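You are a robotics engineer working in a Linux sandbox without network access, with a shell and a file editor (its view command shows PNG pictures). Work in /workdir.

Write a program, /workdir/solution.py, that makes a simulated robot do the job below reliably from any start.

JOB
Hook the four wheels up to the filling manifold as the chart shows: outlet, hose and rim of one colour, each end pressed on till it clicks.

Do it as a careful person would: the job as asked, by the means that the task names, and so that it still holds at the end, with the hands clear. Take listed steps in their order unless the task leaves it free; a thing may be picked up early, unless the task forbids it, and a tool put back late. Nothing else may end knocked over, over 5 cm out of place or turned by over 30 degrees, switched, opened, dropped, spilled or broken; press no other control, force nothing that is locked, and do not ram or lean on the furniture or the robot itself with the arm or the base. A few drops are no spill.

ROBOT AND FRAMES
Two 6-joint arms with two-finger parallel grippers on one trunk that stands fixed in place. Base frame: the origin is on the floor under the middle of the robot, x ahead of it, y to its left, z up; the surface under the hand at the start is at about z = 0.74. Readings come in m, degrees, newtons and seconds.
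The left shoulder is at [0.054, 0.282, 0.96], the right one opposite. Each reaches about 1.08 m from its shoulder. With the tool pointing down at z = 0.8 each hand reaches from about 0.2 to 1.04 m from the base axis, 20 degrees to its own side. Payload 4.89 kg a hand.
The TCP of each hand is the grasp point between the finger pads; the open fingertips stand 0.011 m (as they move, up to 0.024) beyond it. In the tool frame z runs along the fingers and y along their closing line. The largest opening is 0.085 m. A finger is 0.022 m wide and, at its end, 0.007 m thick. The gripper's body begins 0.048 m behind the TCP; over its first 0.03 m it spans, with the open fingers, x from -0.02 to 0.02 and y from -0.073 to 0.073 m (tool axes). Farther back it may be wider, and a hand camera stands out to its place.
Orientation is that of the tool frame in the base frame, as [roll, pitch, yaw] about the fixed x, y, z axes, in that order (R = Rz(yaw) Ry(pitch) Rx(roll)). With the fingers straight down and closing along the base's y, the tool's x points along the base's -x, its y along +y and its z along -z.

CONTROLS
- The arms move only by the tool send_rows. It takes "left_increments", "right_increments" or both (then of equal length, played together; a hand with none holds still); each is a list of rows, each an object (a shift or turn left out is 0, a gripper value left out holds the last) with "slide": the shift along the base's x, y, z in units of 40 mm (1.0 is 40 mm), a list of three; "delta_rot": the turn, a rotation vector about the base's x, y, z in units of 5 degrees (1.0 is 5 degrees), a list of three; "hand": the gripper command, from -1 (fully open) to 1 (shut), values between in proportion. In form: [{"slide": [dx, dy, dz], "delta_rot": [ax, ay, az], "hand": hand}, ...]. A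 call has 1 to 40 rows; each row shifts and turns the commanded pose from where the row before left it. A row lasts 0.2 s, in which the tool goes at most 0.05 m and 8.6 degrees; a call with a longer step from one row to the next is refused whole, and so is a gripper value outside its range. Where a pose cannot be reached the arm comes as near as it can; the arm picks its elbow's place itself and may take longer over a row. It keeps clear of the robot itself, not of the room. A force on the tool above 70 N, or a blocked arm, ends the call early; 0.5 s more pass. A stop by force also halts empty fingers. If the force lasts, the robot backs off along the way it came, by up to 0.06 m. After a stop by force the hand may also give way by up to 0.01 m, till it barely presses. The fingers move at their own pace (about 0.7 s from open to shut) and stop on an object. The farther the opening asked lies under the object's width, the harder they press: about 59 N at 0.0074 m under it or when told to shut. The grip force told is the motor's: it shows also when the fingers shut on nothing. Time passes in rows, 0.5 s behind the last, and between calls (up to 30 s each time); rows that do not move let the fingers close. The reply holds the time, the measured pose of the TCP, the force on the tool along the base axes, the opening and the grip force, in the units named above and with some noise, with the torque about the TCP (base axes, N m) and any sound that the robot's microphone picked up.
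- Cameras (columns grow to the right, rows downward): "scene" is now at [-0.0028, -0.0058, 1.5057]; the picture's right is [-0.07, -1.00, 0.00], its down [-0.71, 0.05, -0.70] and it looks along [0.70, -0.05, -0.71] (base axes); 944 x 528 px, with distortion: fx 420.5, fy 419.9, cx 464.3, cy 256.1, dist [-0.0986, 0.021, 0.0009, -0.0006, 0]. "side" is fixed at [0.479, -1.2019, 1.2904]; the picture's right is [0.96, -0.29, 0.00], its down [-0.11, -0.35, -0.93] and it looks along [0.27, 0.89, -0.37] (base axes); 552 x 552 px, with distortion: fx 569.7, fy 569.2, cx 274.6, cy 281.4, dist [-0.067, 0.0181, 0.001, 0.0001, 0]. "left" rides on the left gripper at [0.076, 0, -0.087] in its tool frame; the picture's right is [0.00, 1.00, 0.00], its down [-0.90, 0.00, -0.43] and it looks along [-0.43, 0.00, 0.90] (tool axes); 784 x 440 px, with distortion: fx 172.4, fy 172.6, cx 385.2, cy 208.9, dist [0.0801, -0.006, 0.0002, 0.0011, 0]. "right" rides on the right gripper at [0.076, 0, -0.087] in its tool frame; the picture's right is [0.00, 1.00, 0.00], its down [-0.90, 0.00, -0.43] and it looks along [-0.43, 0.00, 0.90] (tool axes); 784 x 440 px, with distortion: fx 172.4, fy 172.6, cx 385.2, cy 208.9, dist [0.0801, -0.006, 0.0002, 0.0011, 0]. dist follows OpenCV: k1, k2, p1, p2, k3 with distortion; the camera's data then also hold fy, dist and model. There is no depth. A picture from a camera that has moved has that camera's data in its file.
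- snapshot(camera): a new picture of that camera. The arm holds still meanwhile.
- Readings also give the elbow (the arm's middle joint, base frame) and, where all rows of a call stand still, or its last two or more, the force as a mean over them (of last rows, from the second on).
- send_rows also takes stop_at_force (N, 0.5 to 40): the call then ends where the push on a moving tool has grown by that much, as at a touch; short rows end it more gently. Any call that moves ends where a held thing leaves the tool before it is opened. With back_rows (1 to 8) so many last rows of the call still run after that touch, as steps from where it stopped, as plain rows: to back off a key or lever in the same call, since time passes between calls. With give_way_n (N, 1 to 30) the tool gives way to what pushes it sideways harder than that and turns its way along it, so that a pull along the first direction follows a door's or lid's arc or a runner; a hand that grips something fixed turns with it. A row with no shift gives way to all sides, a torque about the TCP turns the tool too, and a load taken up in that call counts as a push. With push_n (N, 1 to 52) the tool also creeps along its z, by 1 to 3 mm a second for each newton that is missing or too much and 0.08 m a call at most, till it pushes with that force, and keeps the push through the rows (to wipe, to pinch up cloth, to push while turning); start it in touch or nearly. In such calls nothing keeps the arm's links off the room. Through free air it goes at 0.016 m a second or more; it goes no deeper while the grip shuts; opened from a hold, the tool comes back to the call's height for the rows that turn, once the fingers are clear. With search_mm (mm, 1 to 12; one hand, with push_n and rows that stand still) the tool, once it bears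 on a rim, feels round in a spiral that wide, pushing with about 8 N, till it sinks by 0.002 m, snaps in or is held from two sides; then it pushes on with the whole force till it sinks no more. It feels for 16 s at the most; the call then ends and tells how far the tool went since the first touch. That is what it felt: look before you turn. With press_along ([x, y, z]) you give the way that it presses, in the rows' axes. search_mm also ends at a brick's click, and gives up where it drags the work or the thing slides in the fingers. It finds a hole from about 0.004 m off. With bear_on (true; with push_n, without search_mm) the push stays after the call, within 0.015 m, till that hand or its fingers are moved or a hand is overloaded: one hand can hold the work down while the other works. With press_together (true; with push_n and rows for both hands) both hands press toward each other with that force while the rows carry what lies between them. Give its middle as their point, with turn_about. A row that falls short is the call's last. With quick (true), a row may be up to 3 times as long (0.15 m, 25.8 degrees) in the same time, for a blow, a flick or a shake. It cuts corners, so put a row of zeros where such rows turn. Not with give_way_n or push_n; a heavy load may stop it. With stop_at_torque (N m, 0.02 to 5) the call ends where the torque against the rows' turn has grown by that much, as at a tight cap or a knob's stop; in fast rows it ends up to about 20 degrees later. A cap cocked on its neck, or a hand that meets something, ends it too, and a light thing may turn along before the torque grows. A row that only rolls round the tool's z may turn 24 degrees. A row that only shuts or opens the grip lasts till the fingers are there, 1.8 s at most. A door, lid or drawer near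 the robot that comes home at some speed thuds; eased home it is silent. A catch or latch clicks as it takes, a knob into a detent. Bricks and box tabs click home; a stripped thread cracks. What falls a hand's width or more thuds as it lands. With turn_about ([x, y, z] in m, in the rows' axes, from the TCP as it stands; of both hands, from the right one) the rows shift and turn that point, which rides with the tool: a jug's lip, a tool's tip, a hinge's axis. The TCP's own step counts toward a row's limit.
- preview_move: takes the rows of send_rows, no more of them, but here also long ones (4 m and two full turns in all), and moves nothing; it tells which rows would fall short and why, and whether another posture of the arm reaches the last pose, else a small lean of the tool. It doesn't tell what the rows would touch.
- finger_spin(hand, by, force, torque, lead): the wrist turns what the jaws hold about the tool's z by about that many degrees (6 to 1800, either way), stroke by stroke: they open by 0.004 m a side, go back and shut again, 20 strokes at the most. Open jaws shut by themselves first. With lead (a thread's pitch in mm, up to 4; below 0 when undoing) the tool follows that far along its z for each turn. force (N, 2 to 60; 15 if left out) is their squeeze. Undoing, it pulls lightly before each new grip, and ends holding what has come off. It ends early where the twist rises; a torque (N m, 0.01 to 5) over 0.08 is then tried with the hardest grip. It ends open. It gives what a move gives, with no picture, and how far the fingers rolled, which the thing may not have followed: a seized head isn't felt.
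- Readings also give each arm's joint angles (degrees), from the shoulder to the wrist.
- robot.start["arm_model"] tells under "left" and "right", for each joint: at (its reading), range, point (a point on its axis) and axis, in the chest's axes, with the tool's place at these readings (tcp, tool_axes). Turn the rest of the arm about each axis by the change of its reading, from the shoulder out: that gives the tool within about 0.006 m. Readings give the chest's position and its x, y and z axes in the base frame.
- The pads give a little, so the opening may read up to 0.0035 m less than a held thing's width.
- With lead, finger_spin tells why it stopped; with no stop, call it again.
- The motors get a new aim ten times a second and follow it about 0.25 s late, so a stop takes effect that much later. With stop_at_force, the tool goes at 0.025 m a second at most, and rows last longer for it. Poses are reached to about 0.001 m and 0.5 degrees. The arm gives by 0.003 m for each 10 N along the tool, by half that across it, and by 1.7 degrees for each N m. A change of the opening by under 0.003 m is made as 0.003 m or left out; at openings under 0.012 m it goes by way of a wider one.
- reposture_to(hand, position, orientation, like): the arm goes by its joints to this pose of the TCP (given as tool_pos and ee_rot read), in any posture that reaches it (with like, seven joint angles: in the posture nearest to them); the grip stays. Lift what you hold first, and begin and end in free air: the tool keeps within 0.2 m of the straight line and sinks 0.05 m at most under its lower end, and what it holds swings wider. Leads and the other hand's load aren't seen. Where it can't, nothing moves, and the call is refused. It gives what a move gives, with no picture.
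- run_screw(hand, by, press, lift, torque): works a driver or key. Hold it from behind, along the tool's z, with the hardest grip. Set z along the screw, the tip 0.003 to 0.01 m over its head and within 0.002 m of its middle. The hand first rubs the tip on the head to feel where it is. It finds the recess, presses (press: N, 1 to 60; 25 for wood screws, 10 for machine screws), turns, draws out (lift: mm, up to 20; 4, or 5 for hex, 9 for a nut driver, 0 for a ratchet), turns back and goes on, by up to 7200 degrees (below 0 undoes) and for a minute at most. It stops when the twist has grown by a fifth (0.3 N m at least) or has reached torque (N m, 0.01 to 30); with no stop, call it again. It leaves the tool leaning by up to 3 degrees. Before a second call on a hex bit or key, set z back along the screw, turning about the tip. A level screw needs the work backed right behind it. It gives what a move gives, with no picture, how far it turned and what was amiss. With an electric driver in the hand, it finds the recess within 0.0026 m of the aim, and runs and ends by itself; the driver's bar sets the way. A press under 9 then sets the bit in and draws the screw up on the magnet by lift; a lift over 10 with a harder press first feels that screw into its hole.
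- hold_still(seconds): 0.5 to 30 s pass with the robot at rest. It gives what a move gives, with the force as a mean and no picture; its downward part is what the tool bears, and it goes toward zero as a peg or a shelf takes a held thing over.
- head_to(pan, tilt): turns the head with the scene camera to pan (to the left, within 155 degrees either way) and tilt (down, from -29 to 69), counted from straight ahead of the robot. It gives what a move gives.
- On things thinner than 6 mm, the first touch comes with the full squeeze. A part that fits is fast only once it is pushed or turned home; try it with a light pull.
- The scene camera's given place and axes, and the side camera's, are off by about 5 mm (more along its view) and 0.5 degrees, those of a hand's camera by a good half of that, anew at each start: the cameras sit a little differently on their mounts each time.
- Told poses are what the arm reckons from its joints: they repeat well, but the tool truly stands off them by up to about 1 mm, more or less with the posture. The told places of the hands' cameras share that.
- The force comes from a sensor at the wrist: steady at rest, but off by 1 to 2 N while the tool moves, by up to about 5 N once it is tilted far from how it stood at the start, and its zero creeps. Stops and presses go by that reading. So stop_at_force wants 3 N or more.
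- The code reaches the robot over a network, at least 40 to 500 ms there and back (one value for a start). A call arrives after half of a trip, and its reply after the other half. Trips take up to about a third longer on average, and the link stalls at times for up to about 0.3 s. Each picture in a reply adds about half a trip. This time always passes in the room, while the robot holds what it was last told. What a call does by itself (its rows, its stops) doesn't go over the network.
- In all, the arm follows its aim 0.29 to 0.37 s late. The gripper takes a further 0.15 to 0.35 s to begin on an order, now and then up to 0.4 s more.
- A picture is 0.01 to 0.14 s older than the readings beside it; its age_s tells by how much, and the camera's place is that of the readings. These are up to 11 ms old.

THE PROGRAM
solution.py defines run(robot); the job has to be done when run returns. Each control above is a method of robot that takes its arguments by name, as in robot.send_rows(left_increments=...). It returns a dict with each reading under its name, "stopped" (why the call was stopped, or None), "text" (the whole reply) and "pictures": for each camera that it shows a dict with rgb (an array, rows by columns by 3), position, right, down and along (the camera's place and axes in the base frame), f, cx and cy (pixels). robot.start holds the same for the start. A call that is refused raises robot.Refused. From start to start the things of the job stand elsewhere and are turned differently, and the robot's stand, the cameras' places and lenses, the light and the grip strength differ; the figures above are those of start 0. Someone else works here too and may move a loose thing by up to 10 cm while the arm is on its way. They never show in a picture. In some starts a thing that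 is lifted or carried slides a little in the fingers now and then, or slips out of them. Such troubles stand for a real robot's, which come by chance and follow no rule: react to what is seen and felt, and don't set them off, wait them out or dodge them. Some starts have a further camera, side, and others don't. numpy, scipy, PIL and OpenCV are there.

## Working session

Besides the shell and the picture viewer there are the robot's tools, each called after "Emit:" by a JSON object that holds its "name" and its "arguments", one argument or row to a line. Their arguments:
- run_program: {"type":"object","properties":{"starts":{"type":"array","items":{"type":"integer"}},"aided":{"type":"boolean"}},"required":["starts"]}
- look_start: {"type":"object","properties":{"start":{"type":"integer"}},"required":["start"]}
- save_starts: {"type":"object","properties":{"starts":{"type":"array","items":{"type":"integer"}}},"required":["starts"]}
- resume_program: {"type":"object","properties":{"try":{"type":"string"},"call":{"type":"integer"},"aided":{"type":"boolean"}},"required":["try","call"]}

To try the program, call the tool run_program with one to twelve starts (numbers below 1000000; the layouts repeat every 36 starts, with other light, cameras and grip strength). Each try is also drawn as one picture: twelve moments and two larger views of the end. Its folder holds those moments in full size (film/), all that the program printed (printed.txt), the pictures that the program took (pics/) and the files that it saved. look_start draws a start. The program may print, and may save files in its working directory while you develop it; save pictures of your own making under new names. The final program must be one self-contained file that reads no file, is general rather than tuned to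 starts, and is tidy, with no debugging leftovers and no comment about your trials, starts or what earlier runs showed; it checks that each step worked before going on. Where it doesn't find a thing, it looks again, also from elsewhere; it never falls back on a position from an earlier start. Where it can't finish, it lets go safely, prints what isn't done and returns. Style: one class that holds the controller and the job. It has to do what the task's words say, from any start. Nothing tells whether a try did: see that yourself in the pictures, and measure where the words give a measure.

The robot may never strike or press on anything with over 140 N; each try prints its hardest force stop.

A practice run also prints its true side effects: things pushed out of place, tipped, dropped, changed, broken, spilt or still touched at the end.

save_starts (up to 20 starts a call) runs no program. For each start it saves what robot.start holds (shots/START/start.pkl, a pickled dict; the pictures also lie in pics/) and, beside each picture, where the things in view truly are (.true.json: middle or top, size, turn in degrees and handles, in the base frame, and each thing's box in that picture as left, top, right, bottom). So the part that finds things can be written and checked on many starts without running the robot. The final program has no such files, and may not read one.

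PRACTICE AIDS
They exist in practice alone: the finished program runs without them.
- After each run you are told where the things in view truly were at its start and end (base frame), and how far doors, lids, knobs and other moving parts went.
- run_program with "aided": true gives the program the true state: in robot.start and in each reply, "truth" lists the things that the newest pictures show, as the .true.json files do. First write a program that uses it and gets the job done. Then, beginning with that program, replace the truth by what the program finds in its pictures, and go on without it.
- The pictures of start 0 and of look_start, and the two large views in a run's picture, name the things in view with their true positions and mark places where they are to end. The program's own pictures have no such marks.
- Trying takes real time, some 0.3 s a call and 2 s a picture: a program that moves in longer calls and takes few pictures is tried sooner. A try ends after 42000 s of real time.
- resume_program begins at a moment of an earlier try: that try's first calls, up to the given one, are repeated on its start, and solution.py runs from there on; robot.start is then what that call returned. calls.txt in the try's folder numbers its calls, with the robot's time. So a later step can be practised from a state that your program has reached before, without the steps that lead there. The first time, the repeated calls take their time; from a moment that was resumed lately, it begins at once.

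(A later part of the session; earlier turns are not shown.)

```bash
cd /workdir && cat src/e_plan*
```

```text
# ---------------------------------------------------------------- room for the gripper

@lru_cache
def gripper_points(opening):
    return np.vstack([block_points(block, 0.009) for block in gripper_blocks(opening)])


def placed(pose, points):
    return pose[0] + points @ pose[1].T


def moved(pose, offset):
    return pose[0] + offset, pose[1]


def count_inside(blocks, poses, points, margin=0.005):
    """How many of the points lie in or close to some blocks of the tool, in any of some poses."""
    x, y, z = np.array([(points - position) @ rotation for position, rotation in poses]).T
    inside = np.zeros(x.shape, bool)
    for one, other in np.array(blocks):
        part = np.clip((z - one[0]) / (other[0] - one[0]), 0, 1)
        near_z, x0, x1, y0, y1 = (start + part * (end - start) for start, end in zip(one, other))
        inside |= np.max([np.abs(z - near_z), x0 - x, x - x1, y0 - y, y - y1], 0) < margin
    return inside.any(1).sum()


def room_of(scene, poses, opening):
    """The least gap between the gripper in some poses and the things that do not give way."""
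    return clearance(scene, np.vstack([placed(pose, gripper_points(opening)) for pose in poses])).min()


def other_hoses(scene, colour):
    """Points on the other hoses and their loose ends. The tops of arches count thrice: they can hook the gripper."""
    points = [cloud for paint, cloud in scene.hoses.items() if paint != colour]
    points += 2 * [cloud[cloud[:, 2] > TABLE + 0.19] for cloud in points]
    points += [cone(fit.middle, fit.axis, start, end, radius - 0.003)[::4] for fit in scene.ends.values()
               if fit.colour != colour for start, end, radius, _ in FITTING[fit.kind].parts]
    return np.vstack(points)


def can_reach(scene, hand, poses):
    """Whether an arm gets to all these poses with its wrist clear of the table and the work."""
    if not all(reachable(hand, *pose) for pose in poses):
        return False
    joints = np.vstack([posture(hand, *pose).joints for pose in poses])
    return min(clearance(scene, joints).min(), joints[:, 2].min() - TABLE) > 0.08


def holding(held, place, azimuth, dip=90):
    """The tool's pose with the held end at a place, its tip dipping by some degrees, its hose toward an azimuth."""
    cos, sin = np.cos(np.radians(dip)), np.sin(np.radians(dip))
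    rotation = (frame(sin * DOWN - cos * level(azimuth), cos * DOWN + sin * level(azimuth))
                @ frame(held.axis, np.array([0, 0, 1.0])).T)
    return place - rotation @ held.middle, rotation


def facing(pose):
    """The azimuth toward which a pose leads the hose of a held end."""
    return azimuth_of(np.cross(DOWN, pose[1][:, 1]))


def in_tool(pose, fit):
    return Record(middle=(fit.middle - pose[0]) @ pose[1], axis=fit.axis @ pose[1])


def pivoted(held, degrees):
    """A held end as it would sit between the pads if it were tipped toward the palm about its ferrule."""
    axis = turn((0, 1, 0), degrees) @ held.axis
    return Record(middle=held.middle + 0.02 * (axis - held.axis), axis=axis)


def grasps_of(scene, fit):
    """The ways to take a hose end, the fingers slanting so that its tip stands free, or else a piece of hose."""
    slants, least_depth = ((90, 65, 45), 0.002) if fit.kind == "hose" else ((45, 55, 65, 75), 0.0055)
    own = scene.hoses[fit.colour]
    soft = np.vstack([other_hoses(scene, fit.colour), own[np.linalg.norm(own - fit.middle, axis=1) > 0.045]])
    soft = soft[np.linalg.norm((soft - fit.middle)[:, :2], axis=1) < 0.2]
    up, sideways = across(fit.axis)
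    options = []
    for slant, roll in product(slants, range(-180, 180, 12)):
        inward = -np.cos(np.radians(roll)) * up - np.sin(np.radians(roll)) * sideways
        rotation = frame(np.cos(np.radians(slant)) * fit.axis + np.sin(np.radians(slant)) * inward, fit.axis)
        corner = fit.middle + fit.axis * min(0, 0.016 - 0.022 * np.sin(np.radians(slant)))
        touching = corner - rotation @ (-0.011, 0, finger_reach(GRIP_WIDTH)), rotation
        for opening in (0.036, 0.027):
            lowest = min(placed(touching, gripper_points(width))[:, 2].min() for width in (opening, GRIP_WIDTH))
            depth = min(0.012, (lowest - TABLE - 0.0012) / max(-inward[2], 0.05))
            if depth < least_depth or inward[2] > 0.3:
                continue
            pose = moved(touching, inward * depth)
            way_in = [moved(pose, -inward * back) for back in (0, 0.012, 0.03, APPROACH)]
            room = room_of(scene, way_in[::2], opening)
            if room < 0.002:
                continue
            way_in += [moved(way_in[-1], rise * UP) for rise in (0.03, 0.07, 0.11, 0.15)]
            tip = finger_reach(opening)
            jaws = [[(z, -0.011, 0.011, -opening / 2 - 0.008, opening / 2 + 0.008) for z in (tip, tip - 0.035)]]
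            cost = (0.05 * abs(slant - slants[0]) + 400 * max(least_depth + 0.002 - depth, 0) + 0.6 * (opening < 0.03)
                    + 300 * max(0.008 - room, 0) + 0.5 * (1 + rotation[2, 2]) + 0.003 * abs(roll)
                    + count_inside(jaws, [pose], soft, 0.0035)
                    + 0.1 * count_inside(gripper_blocks(opening), way_in, soft))
            options.append(Record(pose=pose, inward=inward, opening=opening, slant=slant, cost=cost,
                                  held=in_tool(pose, fit)))
    return options


def lifted_off(grasp):
    return moved(grasp.pose, 0.01 * UP - 0.03 * grasp.inward)


def best_grasp(scene, hand, grasps, luck):
    """The cheapest of some grasps that a hand can reach. Luck adds to each cost, so that a second try differs."""
    for grasp in sorted(grasps, key=lambda grasp: grasp.cost + luck()):
        if can_reach(scene, hand, [grasp.pose, moved(grasp.pose, -APPROACH * grasp.inward)]):
            return grasp
    return None


def seatings_of(scene, fit, held, opening=LET_GO):
    """The azimuths from which a held end can be pressed on and left again, with what each costs."""
    place, soft = seated_middle(scene, fit.colour, fit.kind), other_hoses(scene, fit.colour)
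    options = []
    for azimuth in range(-130, 131, 10):
        pose = holding(held, place, azimuth)
        way = [pose, moved(pose, 0.035 * UP), moved(pose, 0.075 * UP), moved(pose, 0.015 * UP - 0.04 * level(azimuth))]
        room = room_of(scene, way[::3], opening)
        if room > 0.002:
            cost = 300 * max(0.005 - room, 0) + 0.08 * count_inside(gripper_blocks(opening), way, soft)
            options.append(Record(azimuth=azimuth, place=place, way=way, cost=cost))
    return options


# ---------------------------------------------------------------- leading a hose

def hose_length(scene, colour):
    outer = np.linalg.norm(scene.sockets[colour, "plug"] - scene.manifold.middle) > OUTLET_PITCH
    return OUTER_HOSE if outer else INNER_HOSE


def anchor_of(scene, colour):
    """The socket of the end that is on, for a hose that is begun; None for a loose one."""
    return next((scene.sockets[colour, kind] for kind in FITTING if (colour, kind) in scene.on), None)


def loose_ends(scene, colour):
    """Where the paint stops at those ends of a hose that were found lying loose."""
    return [fit.middle + 0.01 * fit.axis for fit in scene.ends.values() if fit.colour == colour]


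def runs_from(points, place):
    """How far along a traced hose its points lie from the one nearest to a place."""
    gaps = np.linalg.norm(points[:, None] - points, axis=-1)
    links = np.maximum(gaps * (gaps < 0.02), minimum_spanning_tree(gaps).toarray())
    return dijkstra(links, directed=False, indices=np.linalg.norm(points - place, axis=1).argmin())


def far_end(scene, colour, place):
    """The end of a loose hose that lies farther along it from a place."""
    ends = loose_ends(scene, colour)
    points = np.vstack([scene.hoses[colour], place] + ends)
    runs = runs_from(points, place)
    if len(ends) == 2:
        return ends[runs[-2:].argmax()]
    return points[np.argmax(runs * (runs < hose_length(scene, colour) + 0.08))]


def lies_on(upper, lower):
    """Whether one traced hose lies across another."""
    def count_over(points, others):
        offsets = points[:, None] - others[others[:, 2] < TABLE + 0.03]
        near = (np.linalg.norm(offsets[..., :2], axis=-1) < 0.011) & (np.abs(offsets[..., 2]) < 0.025)
        return ((offsets[..., 2] * near).sum(1) > 0.003 * near.sum(1)).sum()

    return count_over(upper, lower) > max(2, 1.5 * count_over(lower, upper))


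def astray(scene, colour):
    """Whether a hose lies over or among the manifold and the wheels."""
    points = scene.hoses[colour]
    behind = (points - scene.manifold.middle) @ scene.manifold.front < 0.015
    return (behind & (clearance(scene, points * (1, 1, 0) + (TABLE + 0.03) * UP) < 0.005)).sum() > 5


def landing_cost(scene, colour, spot):
    """How ill a spot suits a hose's free end. It belongs on the open strip in front of the manifold."""
    spot = at_height(spot, TABLE + 0.01)
    offset = spot - scene.manifold.middle
    before, room = offset @ scene.manifold.front, clearance(scene, spot)
    if not 0.02 < before < 0.18 or abs(offset @ scene.manifold.along) > 0.56 or room < 0.02:
        return np.inf
    gaps = [np.linalg.norm(fit.middle - spot) for fit in scene.ends.values() if fit.colour != colour]
    crowd = sum((np.linalg.norm(points - spot, axis=1) < 0.025).sum()
                for paint, points in scene.hoses.items() if paint != colour)
    return (50 * max(0.06 - room, 0) + (max(before - 0.1, 0) / 0.035) ** 2 + 0.04 * crowd
            + sum(30 * max(0.045 - gap, 0) for gap in gaps))


def span_of(link, height):
    """How far off on the table the free end of a taut hose lies when its other end is held at a height."""
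    return np.sqrt(max(link ** 2 - (height - TABLE - 0.01) ** 2, 0))


def towed(scene, link, free, places):
    """Where a hose's free end comes to lie when the hose is led through some places, and what that way costs.

    It costs to draw the end over things, and to push the hose together or swing it round while its end lies.
    """
    path = np.vstack([np.linspace(start, end, 1 + int(np.linalg.norm(end - start) / 0.025), endpoint=False)
                      for start, end in zip(places, places[1:])] + [places[-1]])
    track = []
    for place in path:
        offset = (free - place) * (1, 1, 0)
        offset *= min(1, span_of(link, place[2]) / (np.linalg.norm(offset) + 1e-9))
        free = at_height(place + offset, max(TABLE + 0.01, place[2] - link))
        track.append(free)
    track = np.array(track)
    chords = (track - path) / link
    flatness = np.linalg.norm(chords[:, :2], axis=1)
    caught = sum(clearance(scene, path + part * link * chords) < 0.005 for part in (0.7, 0.85, 1))
    snags = np.linalg.norm(np.diff(track[:, :2], axis=0), axis=1) @ (caught * flatness)[1:]
    pushed = np.maximum(-np.diff(np.linalg.norm(chords, axis=1)), 0).sum()
    swung = np.abs(wrap(np.diff(azimuth_of(chords.T)))) @ (np.minimum(flatness[1:], flatness[:-1]) > 0.15)
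    return free, 20 * snags + 48 * pushed ** 3 + (swung / 90) ** 2


def hoisting(place, free, link):
    """Places that lift a hose from its near end until it hangs clear over where its free end lay."""
    top = at_height(free, TABLE + link + 0.1)
    return [at_height(top + np.cos(angle) * (place - top), place[2] + np.sin(angle) * (top[2] - place[2]))
            for angle in np.radians([22, 45, 68, 90])]


def lowering(landing, place, link):
    """Places that set a hanging hose's free end down on a spot and lay the hose, taut, toward a place."""
    foot, toward = at_height(landing, TABLE + 0.01), unit((place - landing) * (1, 1, 0))
    angles = np.linspace(np.pi / 2, np.arcsin((place[2] - foot[2]) / link), 5)[:-1]
    arc = [foot + link * (np.cos(angle) * toward + np.sin(angle) * UP) for angle in angles]
    return [foot + (link + 0.09) * UP] + arc


def bearing(scene, offset):
    """The azimuth of an offset, counted from the manifold's front."""
    return wrap(azimuth_of(offset) - azimuth_of(scene.manifold.front))


def sweeping(scene, anchor, start, end, radius, height):
    """Places that swing a hose round the end that is on, by the front, from one place toward another."""
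    polar = [(bearing(scene, offset), min(np.hypot(*offset[:2]), radius)) for offset in (start - anchor, end - anchor)]
    return [at_height(anchor + distance * level(azimuth_of(scene.manifold.front) + angle), height)
            for angle, distance in np.linspace(*polar, 2 + int(abs(polar[1][0] - polar[0][0]) / 25))]


def turned_to(anchor, places, azimuths):
    """For each place the azimuth between two given ones that faces an anchor best."""
    return [np.clip(azimuth_of(anchor - place), min(azimuths), max(azimuths)) for place in places]


def way_of(places, azimuths, dips):
    """Places, each with an azimuth and a dip; those given run evenly from the first place to the last."""
    at = np.linspace(1, 0, len(places))[::-1]
    return list(zip(places, *(np.interp(at, np.linspace(0, 1, len(values)), values) for values in (azimuths, dips))))


def trails_of(scene, hand, fit):
    """The ways for a hose's first end to its socket: dragging the hose along, or hanging it up and laying it anew.

    The free end follows the way that the hand faces by some part of the angle between them.
    """
    colour, front = fit.colour, scene.manifold.front
    over, link = at_height(scene.sockets[colour, fit.kind], CARRY), hose_length(scene, colour) - 0.027
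    free, span = far_end(scene, colour, fit.middle), span_of(link, CARRY)
    trails = [Record(lift=[at_height(fit.middle, CARRY - 0.04)], carry=[over + before * front], follows=0.1,
                     cost=before) for before in (0.09, 0.13, 0.17)]
    for azimuth in range(-180, 180, 6):
        spot, _ = within_reach(hand, (at_height(over + span * level(azimuth), TABLE + link + 0.04), leaning(0, 0)))
        if 0.02 < (spot - scene.manifold.middle) @ front < 0.18:
            trails.append(Record(lift=hoisting(fit.middle, free, link), carry=lowering(spot, over, link),
                                 follows=0.1 + 0.045 / span, cost=2.5))
    onward = bearing(scene, scene.sockets[colour, other_end(fit.kind)] - over)
    for trail in trails:
        landing, cost = towed(scene, link, free, [fit.middle] + trail.lift + trail.carry + [over])
        trail.azimuth = azimuth_of(landing - over)
        trail.radius = (span + np.linalg.norm((landing - over)[:2])) / 2
        trail.cost += cost + max(abs(bearing(scene, landing - over) - onward) - 130, 0) / 25
    return trails


def arch_cost(scene, colour, socket, landing):
    """How ill a hose lies that runs from a socket to its free end on the table."""
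    arch = np.linspace(at_height(socket, CARRY), at_height(landing, TABLE + 0.01), 20)[1:15]
    gaps = np.linalg.norm(arch[:, None] - other_hoses(scene, colour), axis=-1)
    return 100 * max(0.012 - clearance(scene, arch).min(), 0) + 0.2 * (gaps < 0.015).any(1).sum()


def layings_of(scene, piece, free):
    """The ways to lay a hose that is held by a piece out straight, with its free end in front of the manifold."""
    manifold, colour, length = scene.manifold, piece.colour, hose_length(scene, piece.colour)
    anchor, layings = anchor_of(scene, colour), []
    if anchor is not None:
        run = length + 0.03 - piece.beyond
        radius, height = (np.interp(run, (0.08, 0.15, 0.22, 0.28, 0.35, 0.5), values) for values in
                          ((0.04, 0.105, 0.15, 0.21, 0.28, 0.43), (0.16, 0.145, 0.08, 0.025, 0.014, 0.014)))
        for angle in range(-180, 180, 6):
            place = at_height(anchor + radius * level(angle), TABLE + height)
            sweep = sweeping(scene, anchor, piece.middle, place, 0.55 * run, CARRY + min(piece.beyond, 0.4 * run))
            cost = landing_cost(scene, colour, anchor + (length - 0.06) * level(angle))
            carry = sweep[1:] if piece.beyond > 0.1 else sweep[1:-1]
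            layings.append(Record(lift=sweep[:1], carry=carry, place=place, azimuth=wrap(angle + 180), cost=cost))
        return [laying for laying in layings if np.isfinite(laying.cost)]
    link = length + 0.035 - piece.beyond
    ends = np.array([fit.middle for fit in scene.ends.values() if fit.colour != colour]).reshape(-1, 3)
    lying = cKDTree(other_hoses(scene, colour))
    lines = (0.07, 0.095, 0.12) if piece.beyond < OVERHANG else (0.07,)
    for before, along, sign in product(lines, np.arange(-0.48, 0.49, 0.06), (1, -1)):
        place = at_height(manifold.middle + before * manifold.front + along * manifold.along, TABLE + 0.014)
        toward = sign * manifold.along
        near_cost = landing_cost(scene, colour, place - piece.beyond * toward)
        low = CARRY - 0.04 + piece.beyond
        dragged = [at_height(piece.middle, low)], [at_height(place + 0.15 * toward, low)], 0
        touchdown = place + (link + 0.08 - piece.beyond / 2) * toward - max(before - 0.09, 0) * manifold.front
        hung = hoisting(piece.middle, free, link), lowering(touchdown, place, link), 0.5
        for lift, carry, cost in (dragged, hung) if np.isfinite(near_cost) else ():
            landing, towing = towed(scene, link, free, [piece.middle] + lift + carry + [place])
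            line = np.linspace(place, landing + 0.02 * unit(landing - place), 20)
            cost += (near_cost + towing + landing_cost(scene, colour, line[-1])
                     + 20 * (link - (landing - place) @ toward) + 0.4 * (lying.query(line)[0] < 0.018).sum()
                     + 100 * np.maximum(0.035 - np.linalg.norm(line[:, None] - ends, axis=-1).min(0), 0).sum())
            layings.append(Record(lift=lift, carry=carry, place=place, azimuth=azimuth_of(toward), cost=cost))
    return [laying for laying in layings if np.isfinite(laying.cost)]


# ---------------------------------------------------------------- plans

def turn_of(scene, colour):
    """How long a hose may wait. One that is begun goes first, then one that lies in the way.

    The others fill the row of outlets from its middle, so that no outlet is left between two hoses.
    """
    if anchor_of(scene, colour) is not None:
        return BEGUN
    taken = [scene.sockets[paint, "plug"] for paint, _ in scene.on] or [scene.manifold.middle]
    apart = np.linalg.norm(taken - scene.sockets[colour, "plug"], axis=1).min() > 1.2 * OUTLET_PITCH
    return 6 * (hose_length(scene, colour) == OUTER_HOSE) + 13 * apart + IN_THE_WAY * astray(scene, colour)


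def ranked_tasks(scene):
    """A rank for each end to put on and each hose to lay anew. A hose that covers or crowds another may go first."""
    turns = {colour: turn_of(scene, colour) for colour, kind in ENDS if (colour, kind) not in scene.on}
    pairs = list(permutations(turns, 2))
    covering = [(one, other) for one, other in pairs if lies_on(scene.hoses[one], scene.hoses[other])]
    crowding = [(one, other) for one, other in pairs for end in loose_ends(scene, other)
                if (np.linalg.norm(scene.hoses[one] - end, axis=1) < 0.03).any()]
    ranks = {}
    for colour, rank in turns.items():
        delay = 12 * any(other == colour for _, other in covering)
        ranks.update({end: rank + delay for end in scene.ends if end[0] == colour})
        hindered = [turns[other] + delay / 6 for one, other in covering + crowding if one == colour]
        own = min(rank, IN_THE_WAY) if astray(scene, colour) else rank
        ranks[colour, "hose"] = 4 + min([own + delay] + hindered)
    return ranks


def cheapest(scene, plans):
    """The plan that costs least once its ways are turned into poses that the arm can reach; None if there is none."""
    best = Record(cost=np.inf)
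    for plan in sorted(plans, key=lambda plan: plan.cost)[:200]:
        if plan.cost >= best.cost:
            break
        wanted = [holding(plan.grasp.held, *step) for step in plan.lift + plan.carry]
        poses = [within_reach(plan.hand, pose) for pose in wanted]
        if can_reach(scene, plan.hand, poses) and room_of(scene, poses, GRIP_WIDTH) > 0:
            path = path_through(plan.hand, poses + [plan.goal], 0.03)
            plan.cost += (8 * sum(np.linalg.norm(pose[0] - aim[0]) for pose, aim in zip(poses, wanted))
                          + 0.08 * count_inside(gripper_blocks(GRIP_WIDTH), path, other_hoses(scene, plan.fit.colour)))
            plan.lift, plan.carry = poses[:len(plan.lift)], poses[len(plan.lift):]
            best = min(best, plan, key=lambda plan: plan.cost)
    return best if np.isfinite(best.cost) else None


def press_plan(scene, fit, luck):
    """The cheapest way to bring a hose end to its socket."""
    grasps, anchor = grasps_of(scene, fit), anchor_of(scene, fit.colour)
    trails = {hand: trails_of(scene, hand, fit) if anchor is None else [] for hand in SIDE}
    socket, plans = scene.sockets[fit.colour, fit.kind], []

    @lru_cache(None)
    def lying(radius, azimuth):
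        landing = socket + radius * level(azimuth)
        return landing, landing_cost(scene, fit.colour, landing) + arch_cost(scene, fit.colour, socket, landing)

    for hand, slant in product(SIDE, sorted({grasp.slant for grasp in grasps})):
        grasp = best_grasp(scene, hand, [grasp for grasp in grasps if grasp.slant == slant], luck)
        for seating in seatings_of(scene, fit, grasp.held) if grasp else []:
            if not can_reach(scene, hand, seating.way):
                continue
            azimuths, upright = (facing(grasp.pose), seating.azimuth), 90 - slant
            common = dict(hand=hand, fit=fit, grasp=grasp, seating=seating, goal=seating.way[2])
            cost = grasp.cost + seating.cost + luck() + 30 * max(0.04 - posture(hand, *seating.way[2]).spare, 0)
            for trail in trails[hand]:
                bend = wrap(seating.azimuth - trail.azimuth)
                landing, lying_cost = lying(round(trail.radius, 2), round(trail.azimuth + trail.follows * bend))
                plans.append(Record(**common, lift=way_of(trail.lift, azimuths[:1], [upright]), landing=landing,
                                    carry=way_of(trail.carry, azimuths[1:], [upright, 70]),
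                                    cost=cost + trail.cost + lying_cost + (bend / 45) ** 2))
            for before in (0, 0.08) if anchor is not None else ():
                via = at_height(seating.place + before * scene.manifold.front, CARRY)
                sweep = sweeping(scene, anchor, fit.middle, via, hose_length(scene, fit.colour) - 0.12, CARRY)[:-1]
                turning = turned_to(anchor, sweep[1:], azimuths) + [seating.azimuth]
                bend = wrap(seating.azimuth - azimuth_of(anchor - seating.place))
                plans.append(Record(**common, lift=way_of(sweep[:1], azimuths[:1], [70]), landing=anchor,
                                    carry=way_of(sweep[1:] + [via], turning, [90]),
                                    cost=cost + before + (bend / 80) ** 2))
    return cheapest(scene, plans)


def reseat_plan(scene, colour, kind, last_azimuth, luck):
    """The cheapest way to grip an end that stands in its socket by its ferrule, across the way it was last held.

    The pads then set it upright, and their lowest corners bear on its shoulder, so that it cannot slide.
    """
    scene = Record(**{**vars(scene), "on": scene.on - {(colour, kind)}})
    fit, axis = Record(colour=colour, kind=kind), unit([1, 0, 1])
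    held = Record(axis=axis, middle=(0.011, 0, finger_reach(FERRULE_WIDTH)) - FITTING[kind].shoulder * axis)
    arch = scene.hoses[colour]
    arch = arch[np.linalg.norm((arch - scene.sockets[colour, kind])[:, :2], axis=1) > 0.025]
    opening = 0.056 if kind == "chuck" else LET_GO
    plans = [Record(hand=hand, fit=fit, seating=seating, opening=opening,
                    cost=seating.cost + luck() + 4 * (level(seating.azimuth) @ level(last_azimuth)) ** 2
                    + 0.08 * count_inside(gripper_blocks(opening), seating.way, arch) - SIDE[hand] * seating.place[1])
             for hand, seating in product(SIDE, seatings_of(scene, fit, held, opening))
             if can_reach(scene, hand, seating.way)]
    return min(plans, key=lambda plan: plan.cost, default=None)


def can_let_go(scene, hand, pose):
    return can_reach(scene, hand, [pose]) and room_of(scene, [pose], LET_GO) > 0.004


def rest_below(scene, plan, pose):
    """The pose that lays what is held on the table under a low pose; None where there is no room for that."""
    place = at_height(placed(pose, plan.grasp.held.middle), TABLE + 0.014)
    rest = holding(plan.grasp.held, place, facing(pose), 0)
    suits = pose[0][2] < CARRY + 0.08 and landing_cost(scene, plan.fit.colour, place) < 4
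    return rest if suits and can_let_go(scene, plan.hand, rest) else None


def laying_plans(scene, hand, piece, grasp, layings):
    """Plans that lay a hose down in each of some ways, with one hand and one grasp.

    The more of a loose hose stands out beyond the hand, the more that part is raised, so that it does not fold under.
    """
    plans, upright, loose = [], 90 - grasp.slant, anchor_of(scene, piece.colour) is None
    raised = np.clip(400 * (piece.beyond - 0.06), 0, grasp.slant - 45) if loose else 0
    for laying in layings:
        goal = holding(grasp.held, laying.place, laying.azimuth, -raised / 3)
        if can_let_go(scene, hand, goal):
            azimuths = facing(grasp.pose), laying.azimuth
            carry = way_of(laying.carry + [laying.place + 0.04 * UP], azimuths[1:] if loose else azimuths,
                           [upright, upright - raised, -raised])
            cost = (grasp.cost + laying.cost + 14 * piece.beyond / hose_length(scene, piece.colour)
                    + 100 * max(piece.beyond - OVERHANG, 0) * loose + abs(azimuths[1] - azimuths[0]) / 360)
            plans.append(Record(hand=hand, fit=piece, grasp=grasp, goal=goal, cost=cost,
                                lift=way_of(laying.lift, azimuths[:1], [upright]), carry=carry))
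    return plans


def pieces_of(scene, colour):
    """Straight pieces of a hose that might be gripped. Each points to the nearest free end, some way beyond it."""
    points, anchor, ends = scene.hoses[colour], anchor_of(scene, colour), loose_ends(scene, colour)
    if len(points) < 10:
        return []
    length, pieces = hose_length(scene, colour), []
    ways = [runs_from(points, end) for end in ends]
    if anchor is not None:
        ways.append(length + 0.05 - runs_from(points, anchor + 0.02 * UP))
    elif len(ends) == 1:
        ways.append(length + 0.06 - ways[0])
    elif not ends:
        one = far_end(scene, colour, points.mean(0))
        ways = [runs_from(points, end) for end in (one, far_end(scene, colour, one))]
    for way, beyond in product(ways, np.arange(0.06, 0.52 * length if anchor is None else length - 0.07, 0.03)):
        near = np.abs(way - beyond) < 0.016
        if near.sum() >= 4 and np.ptp(points[near], axis=0).max() < 0.045:
            middle = points[near].mean(0)
            axis = unit((beyond - way[near]) @ (points[near] - middle))
            if middle[2] < TABLE + 0.008:
                middle, axis = at_height(middle, TABLE + HOSE_WIDTH / 2), unit(axis * (1, 1, 0))
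            pieces.append(Record(colour=colour, kind="hose", middle=middle, axis=axis, beyond=beyond))
    return [piece for piece in pieces if all(np.linalg.norm(piece.middle - end) > 0.04 for end in ends)]


def shift_plan(scene, colour, luck):
    """The cheapest way to take a hose by a piece near its end and lay it out in front of the manifold."""
    plans = []
    for piece in pieces_of(scene, colour):
        grasps = grasps_of(scene, piece)
        chosen = {hand: best_grasp(scene, hand, grasps, luck) for hand in SIDE}
        if any(chosen.values()):
            layings = layings_of(scene, piece, far_end(scene, colour, piece.middle + piece.beyond * piece.axis))
            for laying in layings:
                laying.cost += luck()
            plans += [plan for hand, grasp in chosen.items() if grasp
                      for plan in laying_plans(scene, hand, piece, grasp, layings)]
    return cheapest(scene, plans)
```

```bash
cd /workdir && cat src/f_job.py
```

```text
# ---------------------------------------------------------------- the job

class WheelHookUp:
    """Drives the robot through the job: look over the table, put one hose end on, look again."""

    STATIONS = [((0.55, 0.22), 25), ((0.69, 0.14), 15), ((0.82, 0.22), -5), ((0.74, 0.45), 5)]
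    FURTHER_STATIONS = [((0.82, 0.4), -10), ((0.77, 0.13), 0), ((0.62, 0.36), 25)]
    RESTING, PARKING = ((0.68, 0.22), 15), ((0.52, 0.66), 0)
    MOST_STEPS = 30

    # The tries at a socket: the degrees by which the end is taken to be tipped in the hand, and the mm to feel round.
    TRIES = {"plug": [(0, 3), (7, 3), (0, 5), (-6, 3), (12, 3)], "chuck": [(0, 5), (7, 5), (-7, 5)]}

    def __init__(self, robot):
        self.robot = robot
        self.reading = robot.start
        self.mounts = {}
        self.told_places = {}
        for hand in SIDE:
            picture = robot.start["pictures"][hand]
            self.told_places[hand] = (picture["position"] - self.pose(hand)[0]) @ tool_rotation(picture)
        self.scene = Record(manifold=None, wheels={}, sockets={}, on=set(), hoses={}, ends={})
        self.pressed = {}
        self.snaps = 0
        self.setbacks = Counter()
        self.random = np.random.default_rng(0)

    # ---- moving and feeling

    def pose(self, hand):
        return (np.array(self.reading[hand + "_tool_pos"]),
                Rotation.from_euler("xyz", self.reading[hand + "_ee_rot"], degrees=True).as_matrix())

    def height(self, hand):
        return self.reading[hand + "_tool_pos"][2]

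    def width(self, hand):
        return self.reading[hand + "_gripper_width"]

    def force(self, hand):
        return np.array(self.reading.get(hand + "_mean force", self.reading[hand + "_force"]))

    def force_at_rest(self, hand):
        self.send({hand: [{}] * 3})
        return self.force(hand)

    def send(self, rows, **options):
        """Plays rows, given by hand, and tells whether they ran to their end."""
        count = max(map(len, rows.values()))
        padded = {hand + "_increments": own + [{}] * (count - len(own)) for hand, own in rows.items()}
        for first in range(0, count, 40):
            part = {name: own[first:first + 40] for name, own in padded.items()}
            self.reading = self.robot.send_rows(**part, **options)
            self.snaps += "snap" in self.reading["text"]
            if self.reading["stopped"]:
                return False
        return True

    def rows_to(self, hand, poses, step=ROW_SHIFT, opening=None):
        rows = rows_through(path_through(hand, [self.pose(hand), *poses], step)) + [{}]
        if opening is not None:
            rows[0]["hand"] = grip_value(opening)
        return rows

    def go(self, hand, *poses, step=ROW_SHIFT, opening=None, **options):
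        return self.send({hand: self.rows_to(hand, poses, step, opening)}, **options)

    def shift(self, hand, offset):
        """Moves the hand's aim by a small offset, whatever it presses on."""
        count = 1 + int(np.linalg.norm(offset) / 0.005)
        return self.send({hand: [{"slide": (offset / count / 0.04).tolist()}] * count + [{}] * 3})

    def grip(self, hand, opening):
        self.send({hand: [{"hand": grip_value(opening)}]})

    def holds(self, plan):
        expected = HOSE_WIDTH - 0.001 if plan.fit.kind == "hose" else GRIP_WIDTH + 0.001
        return abs(self.width(plan.hand) - expected) < 0.0028

    def travel_height(self):
        """A height for the hands that is clear of the arches of the hoses."""
        finished = [colour for colour in PAINT if all((colour, kind) in self.pressed for kind in FITTING)]
        return TABLE + 0.28 + 0.08 * any(hose_length(self.scene, colour) == OUTER_HOSE for colour in finished)

    def aloft(self, hand, pose):
        return within_reach(hand, (at_height(pose[0], max(self.travel_height(), pose[0][2])), pose[1]))

    def station(self, hand, place, lean):
        """The pose at travelling height over a place, mirrored for the right hand."""
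        return self.aloft(hand, (np.array([place[0], place[1] * SIDE[hand], 0]), leaning(0, lean)))

    def go_both(self, place, lean):
        self.send({hand: self.rows_to(hand, [self.station(hand, place, lean)], opening=OPEN) for hand in SIDE})

    def withdraw(self, hand):
        """Lifts the empty hand out of the work, slipping aside if a hose catches it, and takes it to its own side."""
        for limit, azimuth in product((5, 10), (180, 90 * SIDE[hand], -90 * SIDE[hand], 0)):
            if self.go(hand, self.aloft(hand, self.pose(hand)), stop_at_force=limit):
                break
            self.go(hand, moved(self.pose(hand), 0.03 * DOWN + 0.07 * level(azimuth)), stop_at_force=limit)
        self.go(hand, self.station(hand, *self.RESTING))

    # ---- looking

    def picture(self, hand):
        return self.robot.snapshot(camera=hand)["pictures"][hand]

    def look(self, hand):
        return make_view(self.picture(hand), self.mounts[hand], self.told_places[hand], self.width(hand))

    def look_round(self, stations):
        """The views of both hands from some stations, which shift a little once something has gone amiss."""
        pictures = {hand: [] for hand in SIDE}
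        for place, lean in stations:
            aside = self.random.uniform((-0.05, -0.01), (0.01, 0.05)) if any(self.setbacks.values()) else 0
            self.go_both(np.array(place) + aside, lean)
            for hand in SIDE:
                pictures[hand].append(self.picture(hand))
        self.mounts = self.mounts or {hand: camera_mount(pictures[hand]) for hand in SIDE}
        return [make_view(picture, self.mounts[hand], self.told_places[hand], OPEN)
                for hand in SIDE for picture in pictures[hand]]

    def survey(self):
        """Looks over the table, from further places if anything is missing, and tells whether the sockets are known."""
        views = []
        for stations in (self.STATIONS, self.FURTHER_STATIONS):
            views += self.look_round(stations)
            all_sockets = self.find_sockets(views)
            if self.scene.manifold and self.find_hoses(views) and all_sockets:
                break
        self.go_both(*self.PARKING)
        return self.scene.manifold is not None

    def find_sockets(self, views):
        """Notes the wheels, valves and outlets, and tells whether they all show. A hidden valve goes with its wheel."""
        scene, count = self.scene, 0
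        for colour in PAINT:
            wheel = find_wheel(views, colour)
            valve = None if wheel is None else find_valve(views, colour, wheel)
            count += valve is not None
            if valve is None and wheel is not None and colour in scene.wheels:
                valve = scene.sockets[colour, "chuck"] + wheel - scene.wheels[colour]
            if valve is not None:
                scene.wheels[colour], scene.sockets[colour, "chuck"] = wheel, valve
        if len(scene.wheels) == len(PAINT) and not scene.manifold:
            scene.manifold = find_manifold(views, scene.wheels)
        if scene.manifold:
            scene.sockets.update({(colour, "plug"): top for colour, top in scene.manifold.outlets.items()})
        return count == len(PAINT)

    def find_hoses(self, views):
        """Traces the hoses and tells whether every end shows: on where it was pressed on, and loose otherwise."""
        scene = self.scene
        scene.on, scene.ends = {end for end in self.pressed if not is_bare(views, scene, *end)}, {}
        for colour in sorted(PAINT, key=lambda colour: colour == "yellow"):
            points, thickness = trace_hose(views, scene, colour)
            scene.hoses[colour] = thinned(points)
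            for fit in find_fittings(views, scene, colour, points, thickness):
                scene.ends[colour, fit.kind] = fit
        for end, fit in scene.ends.items():
            if np.linalg.norm(fit.middle - seated_middle(scene, *end)) > 0.02:
                self.pressed.pop(end, None)
        return scene.on == set(self.pressed) and len(scene.on) + len(scene.ends) == len(ENDS)

    # ---- handling a hose

    def take(self, plan):
        """Grips a hose end or a piece of hose and gives its pose in the tool, or None with the hand open again."""
        hand, fit, grasp = plan.hand, plan.fit, plan.grasp
        before = moved(grasp.pose, -APPROACH * grasp.inward)
        self.go(hand, self.aloft(hand, self.pose(hand)), self.aloft(hand, before), opening=grasp.opening)
        if not self.go(hand, before, stop_at_force=6):
            return None
        if self.go(hand, moved(grasp.pose, -0.022 * grasp.inward), stop_at_force=6):
            near = fit if fit.kind == "hose" else refit(self.look(hand), self.scene, fit)
            if near and np.linalg.norm(near.middle - fit.middle) < 0.009:
                offset = near.middle - fit.middle
                aim = moved(grasp.pose, (offset - grasp.inward * (offset @ grasp.inward)) * (1, 1, 0))
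                self.go(hand, moved(aim, -0.02 * grasp.inward), aim, step=0.004, stop_at_force=7)
                if np.linalg.norm(self.pose(hand)[0] - aim[0]) < 0.003:
                    self.grip(hand, 0.002 * (fit.kind == "hose"))
                    if self.holds(plan):
                        held = in_tool(self.pose(hand), near)
                        held.middle[1], held.axis = 0, unit(held.axis * (1, 0, 1))
                        return held
                    self.grip(hand, grasp.opening)
        self.go(hand, before, step=0.015)
        return None

    def lead(self, plan, poses, step):
        """Takes what is held through some poses and tells whether it got there.

        The force sensor drifts as the wrist turns, so a stop counts as a snag only if it comes again after a step back.
        """
        path, stop = path_through(plan.hand, [self.pose(plan.hand), *poses], step), -np.inf
        start = 0
        while not self.go(plan.hand, *path[start + 1:], step=step, stop_at_force=5) and self.holds(plan):
            last_stop, stop = stop, start + nearest(path[start:], self.pose(plan.hand))
            if stop <= last_stop + 1:
                return False
            start = max(stop - 2, 0)
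            self.go(plan.hand, path[start], step=step)
        return self.holds(plan)

    def carry(self, plan, *way_out):
        """Lifts what is held and brings it near its place."""
        return self.lead(plan, [*way_out, *plan.lift], ROW_SHIFT) and self.lead(plan, plan.carry, 0.018)

    def set_down(self, hand, pose):
        """Lowers what is held to a pose, or until it touches, and lets go of it."""
        self.go(hand, pose, stop_at_force=4)
        self.grip(hand, LET_GO)
        self.go(hand, moved(self.pose(hand), 0.04 * UP), step=0.01)

    def retrace(self, plan):
        """Takes what is held back along the way it came, as far as the first place where it can be laid down."""
        hand, grasp = plan.hand, plan.grasp
        way = path_through(hand, [lifted_off(grasp)] + plan.lift + plan.carry, 0.03)
        back = way[:max(nearest(way, self.pose(hand)), 1)][::-1]
        rests = [rest_below(self.scene, plan, pose) for pose in back[:-1]] + [moved(grasp.pose, 0.003 * UP)]
        first = [rest is None for rest in rests].index(False)
        self.go(hand, *back[:first + 1], stop_at_force=9)
        self.set_down(hand, rests[first])

    def give_back(self, plan, held):
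        """Lays a hose whose end did not go on out on the table again, or only opens the hand if the end is lost."""
        hand, scene, pose = plan.hand, self.scene, self.pose(plan.hand)
        if not self.holds(plan):
            self.grip(hand, LET_GO)
            return
        piece = Record(colour=plan.fit.colour, kind=plan.fit.kind, middle=placed(pose, held.middle), beyond=0.012)
        grasp = Record(pose=pose, held=held, slant=plan.grasp.slant, cost=0)
        back = cheapest(scene, laying_plans(scene, hand, piece, grasp, layings_of(scene, piece, plan.landing)))
        if back and self.carry(back):
            self.set_down(hand, back.goal)
        else:
            self.retrace(plan)

    def line_up(self, plan, held):
        """Looks at the held end and its socket from just over it. Gives the end's pose in the tool, or None."""
        hand, scene, colour, kind = plan.hand, self.scene, plan.fit.colour, plan.fit.kind
        azimuth, views = plan.seating.azimuth, []
        for aside in ((0.025, -0.025) if kind == "chuck" else (0,)):
            place = at_height(scene.sockets[colour, kind] + aside * level(azimuth + 90), CARRY - 0.01)
            self.go(hand, holding(held, place, azimuth), step=0.012, stop_at_force=7)
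            if not self.holds(plan):
                return None
            views.append(self.look(hand))
        if kind == "chuck" and not self.sight_valve(views, colour, level(azimuth)):
            return None
        return held_pose(views[-1], plan.fit, held)

    def sight_valve(self, views, colour, ahead):
        """Corrects a valve's place by close views, which tell little of its distance. False if its wheel has moved."""
        scene, wheel = self.scene, find_wheel(views, colour)
        valve = None if wheel is None else find_valve(views, colour, wheel)
        if valve is None:
            return wheel is not None and np.linalg.norm(wheel - scene.wheels[colour]) < 0.015
        offset = valve - scene.sockets[colour, "chuck"]
        scene.sockets[colour, "chuck"] = valve - ahead * np.clip(offset @ ahead, -0.005, 0.005)
        if np.linalg.norm(offset) > 0.015:
            scene.wheels[colour] = wheel
            return False
        return True

    def press_on(self, plan, held, search):
        """Sets the held end into its socket and presses. Tells whether it went in; if not, it is lifted off again."""
        hand, end, entry = plan.hand, (plan.fit.colour, plan.fit.kind), ENTRY[plan.fit.kind]
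        position, rotation = holding(held, seated_middle(self.scene, *end), plan.seating.azimuth)
        tip = held.middle + FITTING[plan.fit.kind].tip * held.axis
        mouth = (self.scene.sockets[end] - rotation @ tip)[2]
        if not (self.go(hand, (at_height(position, mouth + 0.03), rotation), step=0.012)
                and self.go(hand, (at_height(position, mouth + 0.004), rotation), stop_at_force=5)):
            return False
        press = Record(hand=hand, free=self.force_at_rest(hand), snaps=self.snaps, seat=position[2])
        self.go(hand, (position + 0.002 * UP, rotation), step=0.002, stop_at_force=8)
        if mouth - self.height(hand) < entry.touch:
            self.send({hand: [{}] * 5}, push_n=10, search_mm=search, press_along=DOWN.tolist())
            upright = placed(self.pose(hand), tip) - rotation @ tip, rotation
            self.send({hand: self.rows_to(hand, [upright]) + [{}] * 2})
        inside = self.enters(press, mouth, entry) or self.snaps > press.snaps
        if inside:
            self.press_down(press, 48)
            self.pressed[end] = Record(azimuth=plan.seating.azimuth, snapped=self.snaps > press.snaps)
        self.ease_off(press)
        if not inside:
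            self.go(hand, (at_height(self.pose(hand)[0], mouth + 0.03), rotation), step=0.003, stop_at_force=5)
        return inside

    def enters(self, press, mouth, entry):
        """Pushes lightly, then firmly, and tells whether the end is in its socket, not on its mouth or beside it."""
        hand, start = press.hand, self.pose(press.hand)[0]
        self.press_down(press, 8)
        depth, drift = mouth - self.height(hand), np.linalg.norm((self.pose(hand)[0] - start)[:2])
        return (entry.light[0] < depth < entry.light[1] - drift / 2
                and self.press_down(press, 18) > 18 and mouth - self.height(hand) > entry.firm)

    def press_down(self, press, limit):
        """Presses ever harder, with no force sideways, until firmly past a snap, to a limit, or past the seat.

        The press holds the force on the free tool and the snaps heard before it. Gives the last push.
        """
        for _ in range(25):
            load = self.force(press.hand) - press.free
            enough = min(limit, 24) if self.snaps > press.snaps else limit
            if load[2] > enough or self.height(press.hand) < press.seat - 0.003:
                break
            self.shift(press.hand, 0.003 * DOWN + 0.0002 * load * (1, 1, 0))
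        return load[2]

    def ease_off(self, press):
        for _ in range(6):
            load = self.force(press.hand) - press.free
            if np.linalg.norm(load) < 3:
                break
            self.shift(press.hand, load * (0.0002, 0.0002, 0.0005))

    def leave(self, plan):
        """Lets go of a seated end and backs out from under its hose."""
        hand, back = plan.hand, -level(plan.seating.azimuth)
        self.grip(hand, LET_GO)
        pose = self.pose(hand)
        self.go(hand, moved(pose, 0.04 * back + 0.015 * UP), moved(pose, 0.07 * back + 0.08 * UP), stop_at_force=8)

    # ---- the job

    def luck(self, task):
        """A source of random extra costs, so that a task that went amiss is tried in another way."""
        return lambda: self.random.uniform(0, min(self.setbacks[task], 3))

    def next_plan(self):
        """What to do next: reseat an end that is stuck, or else the task with the best rank and the cheapest plan."""
        scene = self.scene
        for end in self.missing():
            plan = (end in scene.on and self.setbacks[end] < 6
                    and reseat_plan(scene, *end, self.pressed[end].azimuth, self.luck(end)))
            if plan:
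                return plan
        best = Record(rank=np.inf, plan=None)
        for rank, task in sorted((rank + self.setbacks[task] * (2 + self.setbacks[task]), task)
                                 for task, rank in ranked_tasks(scene).items()):
            if rank < best.rank:
                plan = (press_plan(scene, scene.ends[task], self.luck(task)) if task in scene.ends
                        else shift_plan(scene, task[0], self.luck(task)))
                if plan and rank + plan.cost < best.rank:
                    best = Record(rank=rank + plan.cost, plan=plan)
        return best.plan

    def lay_anew(self, plan):
        """Takes a hose by a piece and lays it out straight. As no end is put on by that, it tells False."""
        if self.take(plan):
            if self.carry(plan, lifted_off(plan.grasp)):
                self.set_down(plan.hand, plan.goal)
            elif self.holds(plan):
                self.retrace(plan)
        return False

    def put_on(self, plan):
        """Takes a hose end and presses it on. Tells whether it went into its socket.

        The camera cannot see how an end is tipped between the pads, so the tries after a miss allow for that.
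        """
        held = self.take(plan)
        if not held:
            return False
        if not self.carry(plan, lifted_off(plan.grasp)):
            if self.holds(plan):
                self.retrace(plan)
            return False
        for pivot, search in self.TRIES[plan.fit.kind]:
            seen = self.line_up(plan, held)
            if not seen:
                break
            held = seen
            if self.press_on(plan, pivoted(held, pivot), search):
                self.leave(plan)
                return True
        self.give_back(plan, held)
        return False

    def take_ferrule(self, plan):
        """Closes the pads on a standing end's ferrule, going higher or lower if they meet its grip or its hose."""
        for _ in range(3):
            self.grip(plan.hand, 0.002)
            too_wide = self.width(plan.hand) - FERRULE_WIDTH
            if abs(too_wide) < 0.0025:
                return True
            self.grip(plan.hand, LET_GO)
            self.shift(plan.hand, 0.003 * np.sign(too_wide) * UP)
        return False

    def reseat(self, plan):
        """Grips an end that is stuck short of its snap by its ferrule and presses harder. Tells whether it snapped."""
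        hand, end, seated = plan.hand, (plan.fit.colour, plan.fit.kind), plan.seating.way[0]
        pose, state = moved(seated, 0.005 * UP), self.pressed[end]
        before = moved(pose, 0.01 * UP - APPROACH * level(plan.seating.azimuth))
        state.azimuth = plan.seating.azimuth
        self.go(hand, self.aloft(hand, before), opening=plan.opening)
        if self.go(hand, before, pose, stop_at_force=6):
            press = Record(hand=hand, free=self.force_at_rest(hand), snaps=self.snaps, seat=seated[0][2])
            if self.take_ferrule(plan):
                self.press_down(press, 58)
                self.ease_off(press)
                state.snapped = self.snaps > press.snaps
            elif self.setbacks[end]:
                del self.pressed[end]
                self.scene.on.remove(end)
            self.leave(plan)
        return state.snapped

    def step(self, plan):
        """Carries a plan out and takes the hand away empty."""
        hand, task = plan.hand, (plan.fit.colour, plan.fit.kind)
        action = self.reseat if task in self.scene.on else self.put_on if task in ENDS else self.lay_anew
        try:
            self.setbacks[task] += not action(plan)
        except self.robot.Refused as refusal:
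            print("A move was refused:", refusal)
            self.setbacks[task] += 1
            if 0.004 < self.width(hand) < LET_GO - 0.01:
                self.set_down(hand, (at_height(self.pose(hand)[0], TABLE + 0.04), self.pose(hand)[1]))
        if self.width(hand) < LET_GO - 0.01:
            self.grip(hand, LET_GO)
        self.withdraw(hand)

    def missing(self):
        return [end for end in ENDS if end not in self.scene.on or not self.pressed[end].snapped]

    def work(self):
        """Looks and acts by turns until every end is on, or until nothing more can be found to do."""
        for steps_left in range(self.MOST_STEPS, -1, -1):
            found = self.survey()
            if not self.missing():
                return
            plan = found and steps_left and self.next_plan()
            self.setbacks["survey"] = 0 if plan else self.setbacks["survey"] + 1
            if plan:
                self.step(plan)
            elif self.setbacks["survey"] > 5:
                break
        print("Not done: these hose ends are not clicked on: " + ", ".join(" ".join(end) for end in self.missing()))


def run(robot):
    WheelHookUp(robot).work()
```

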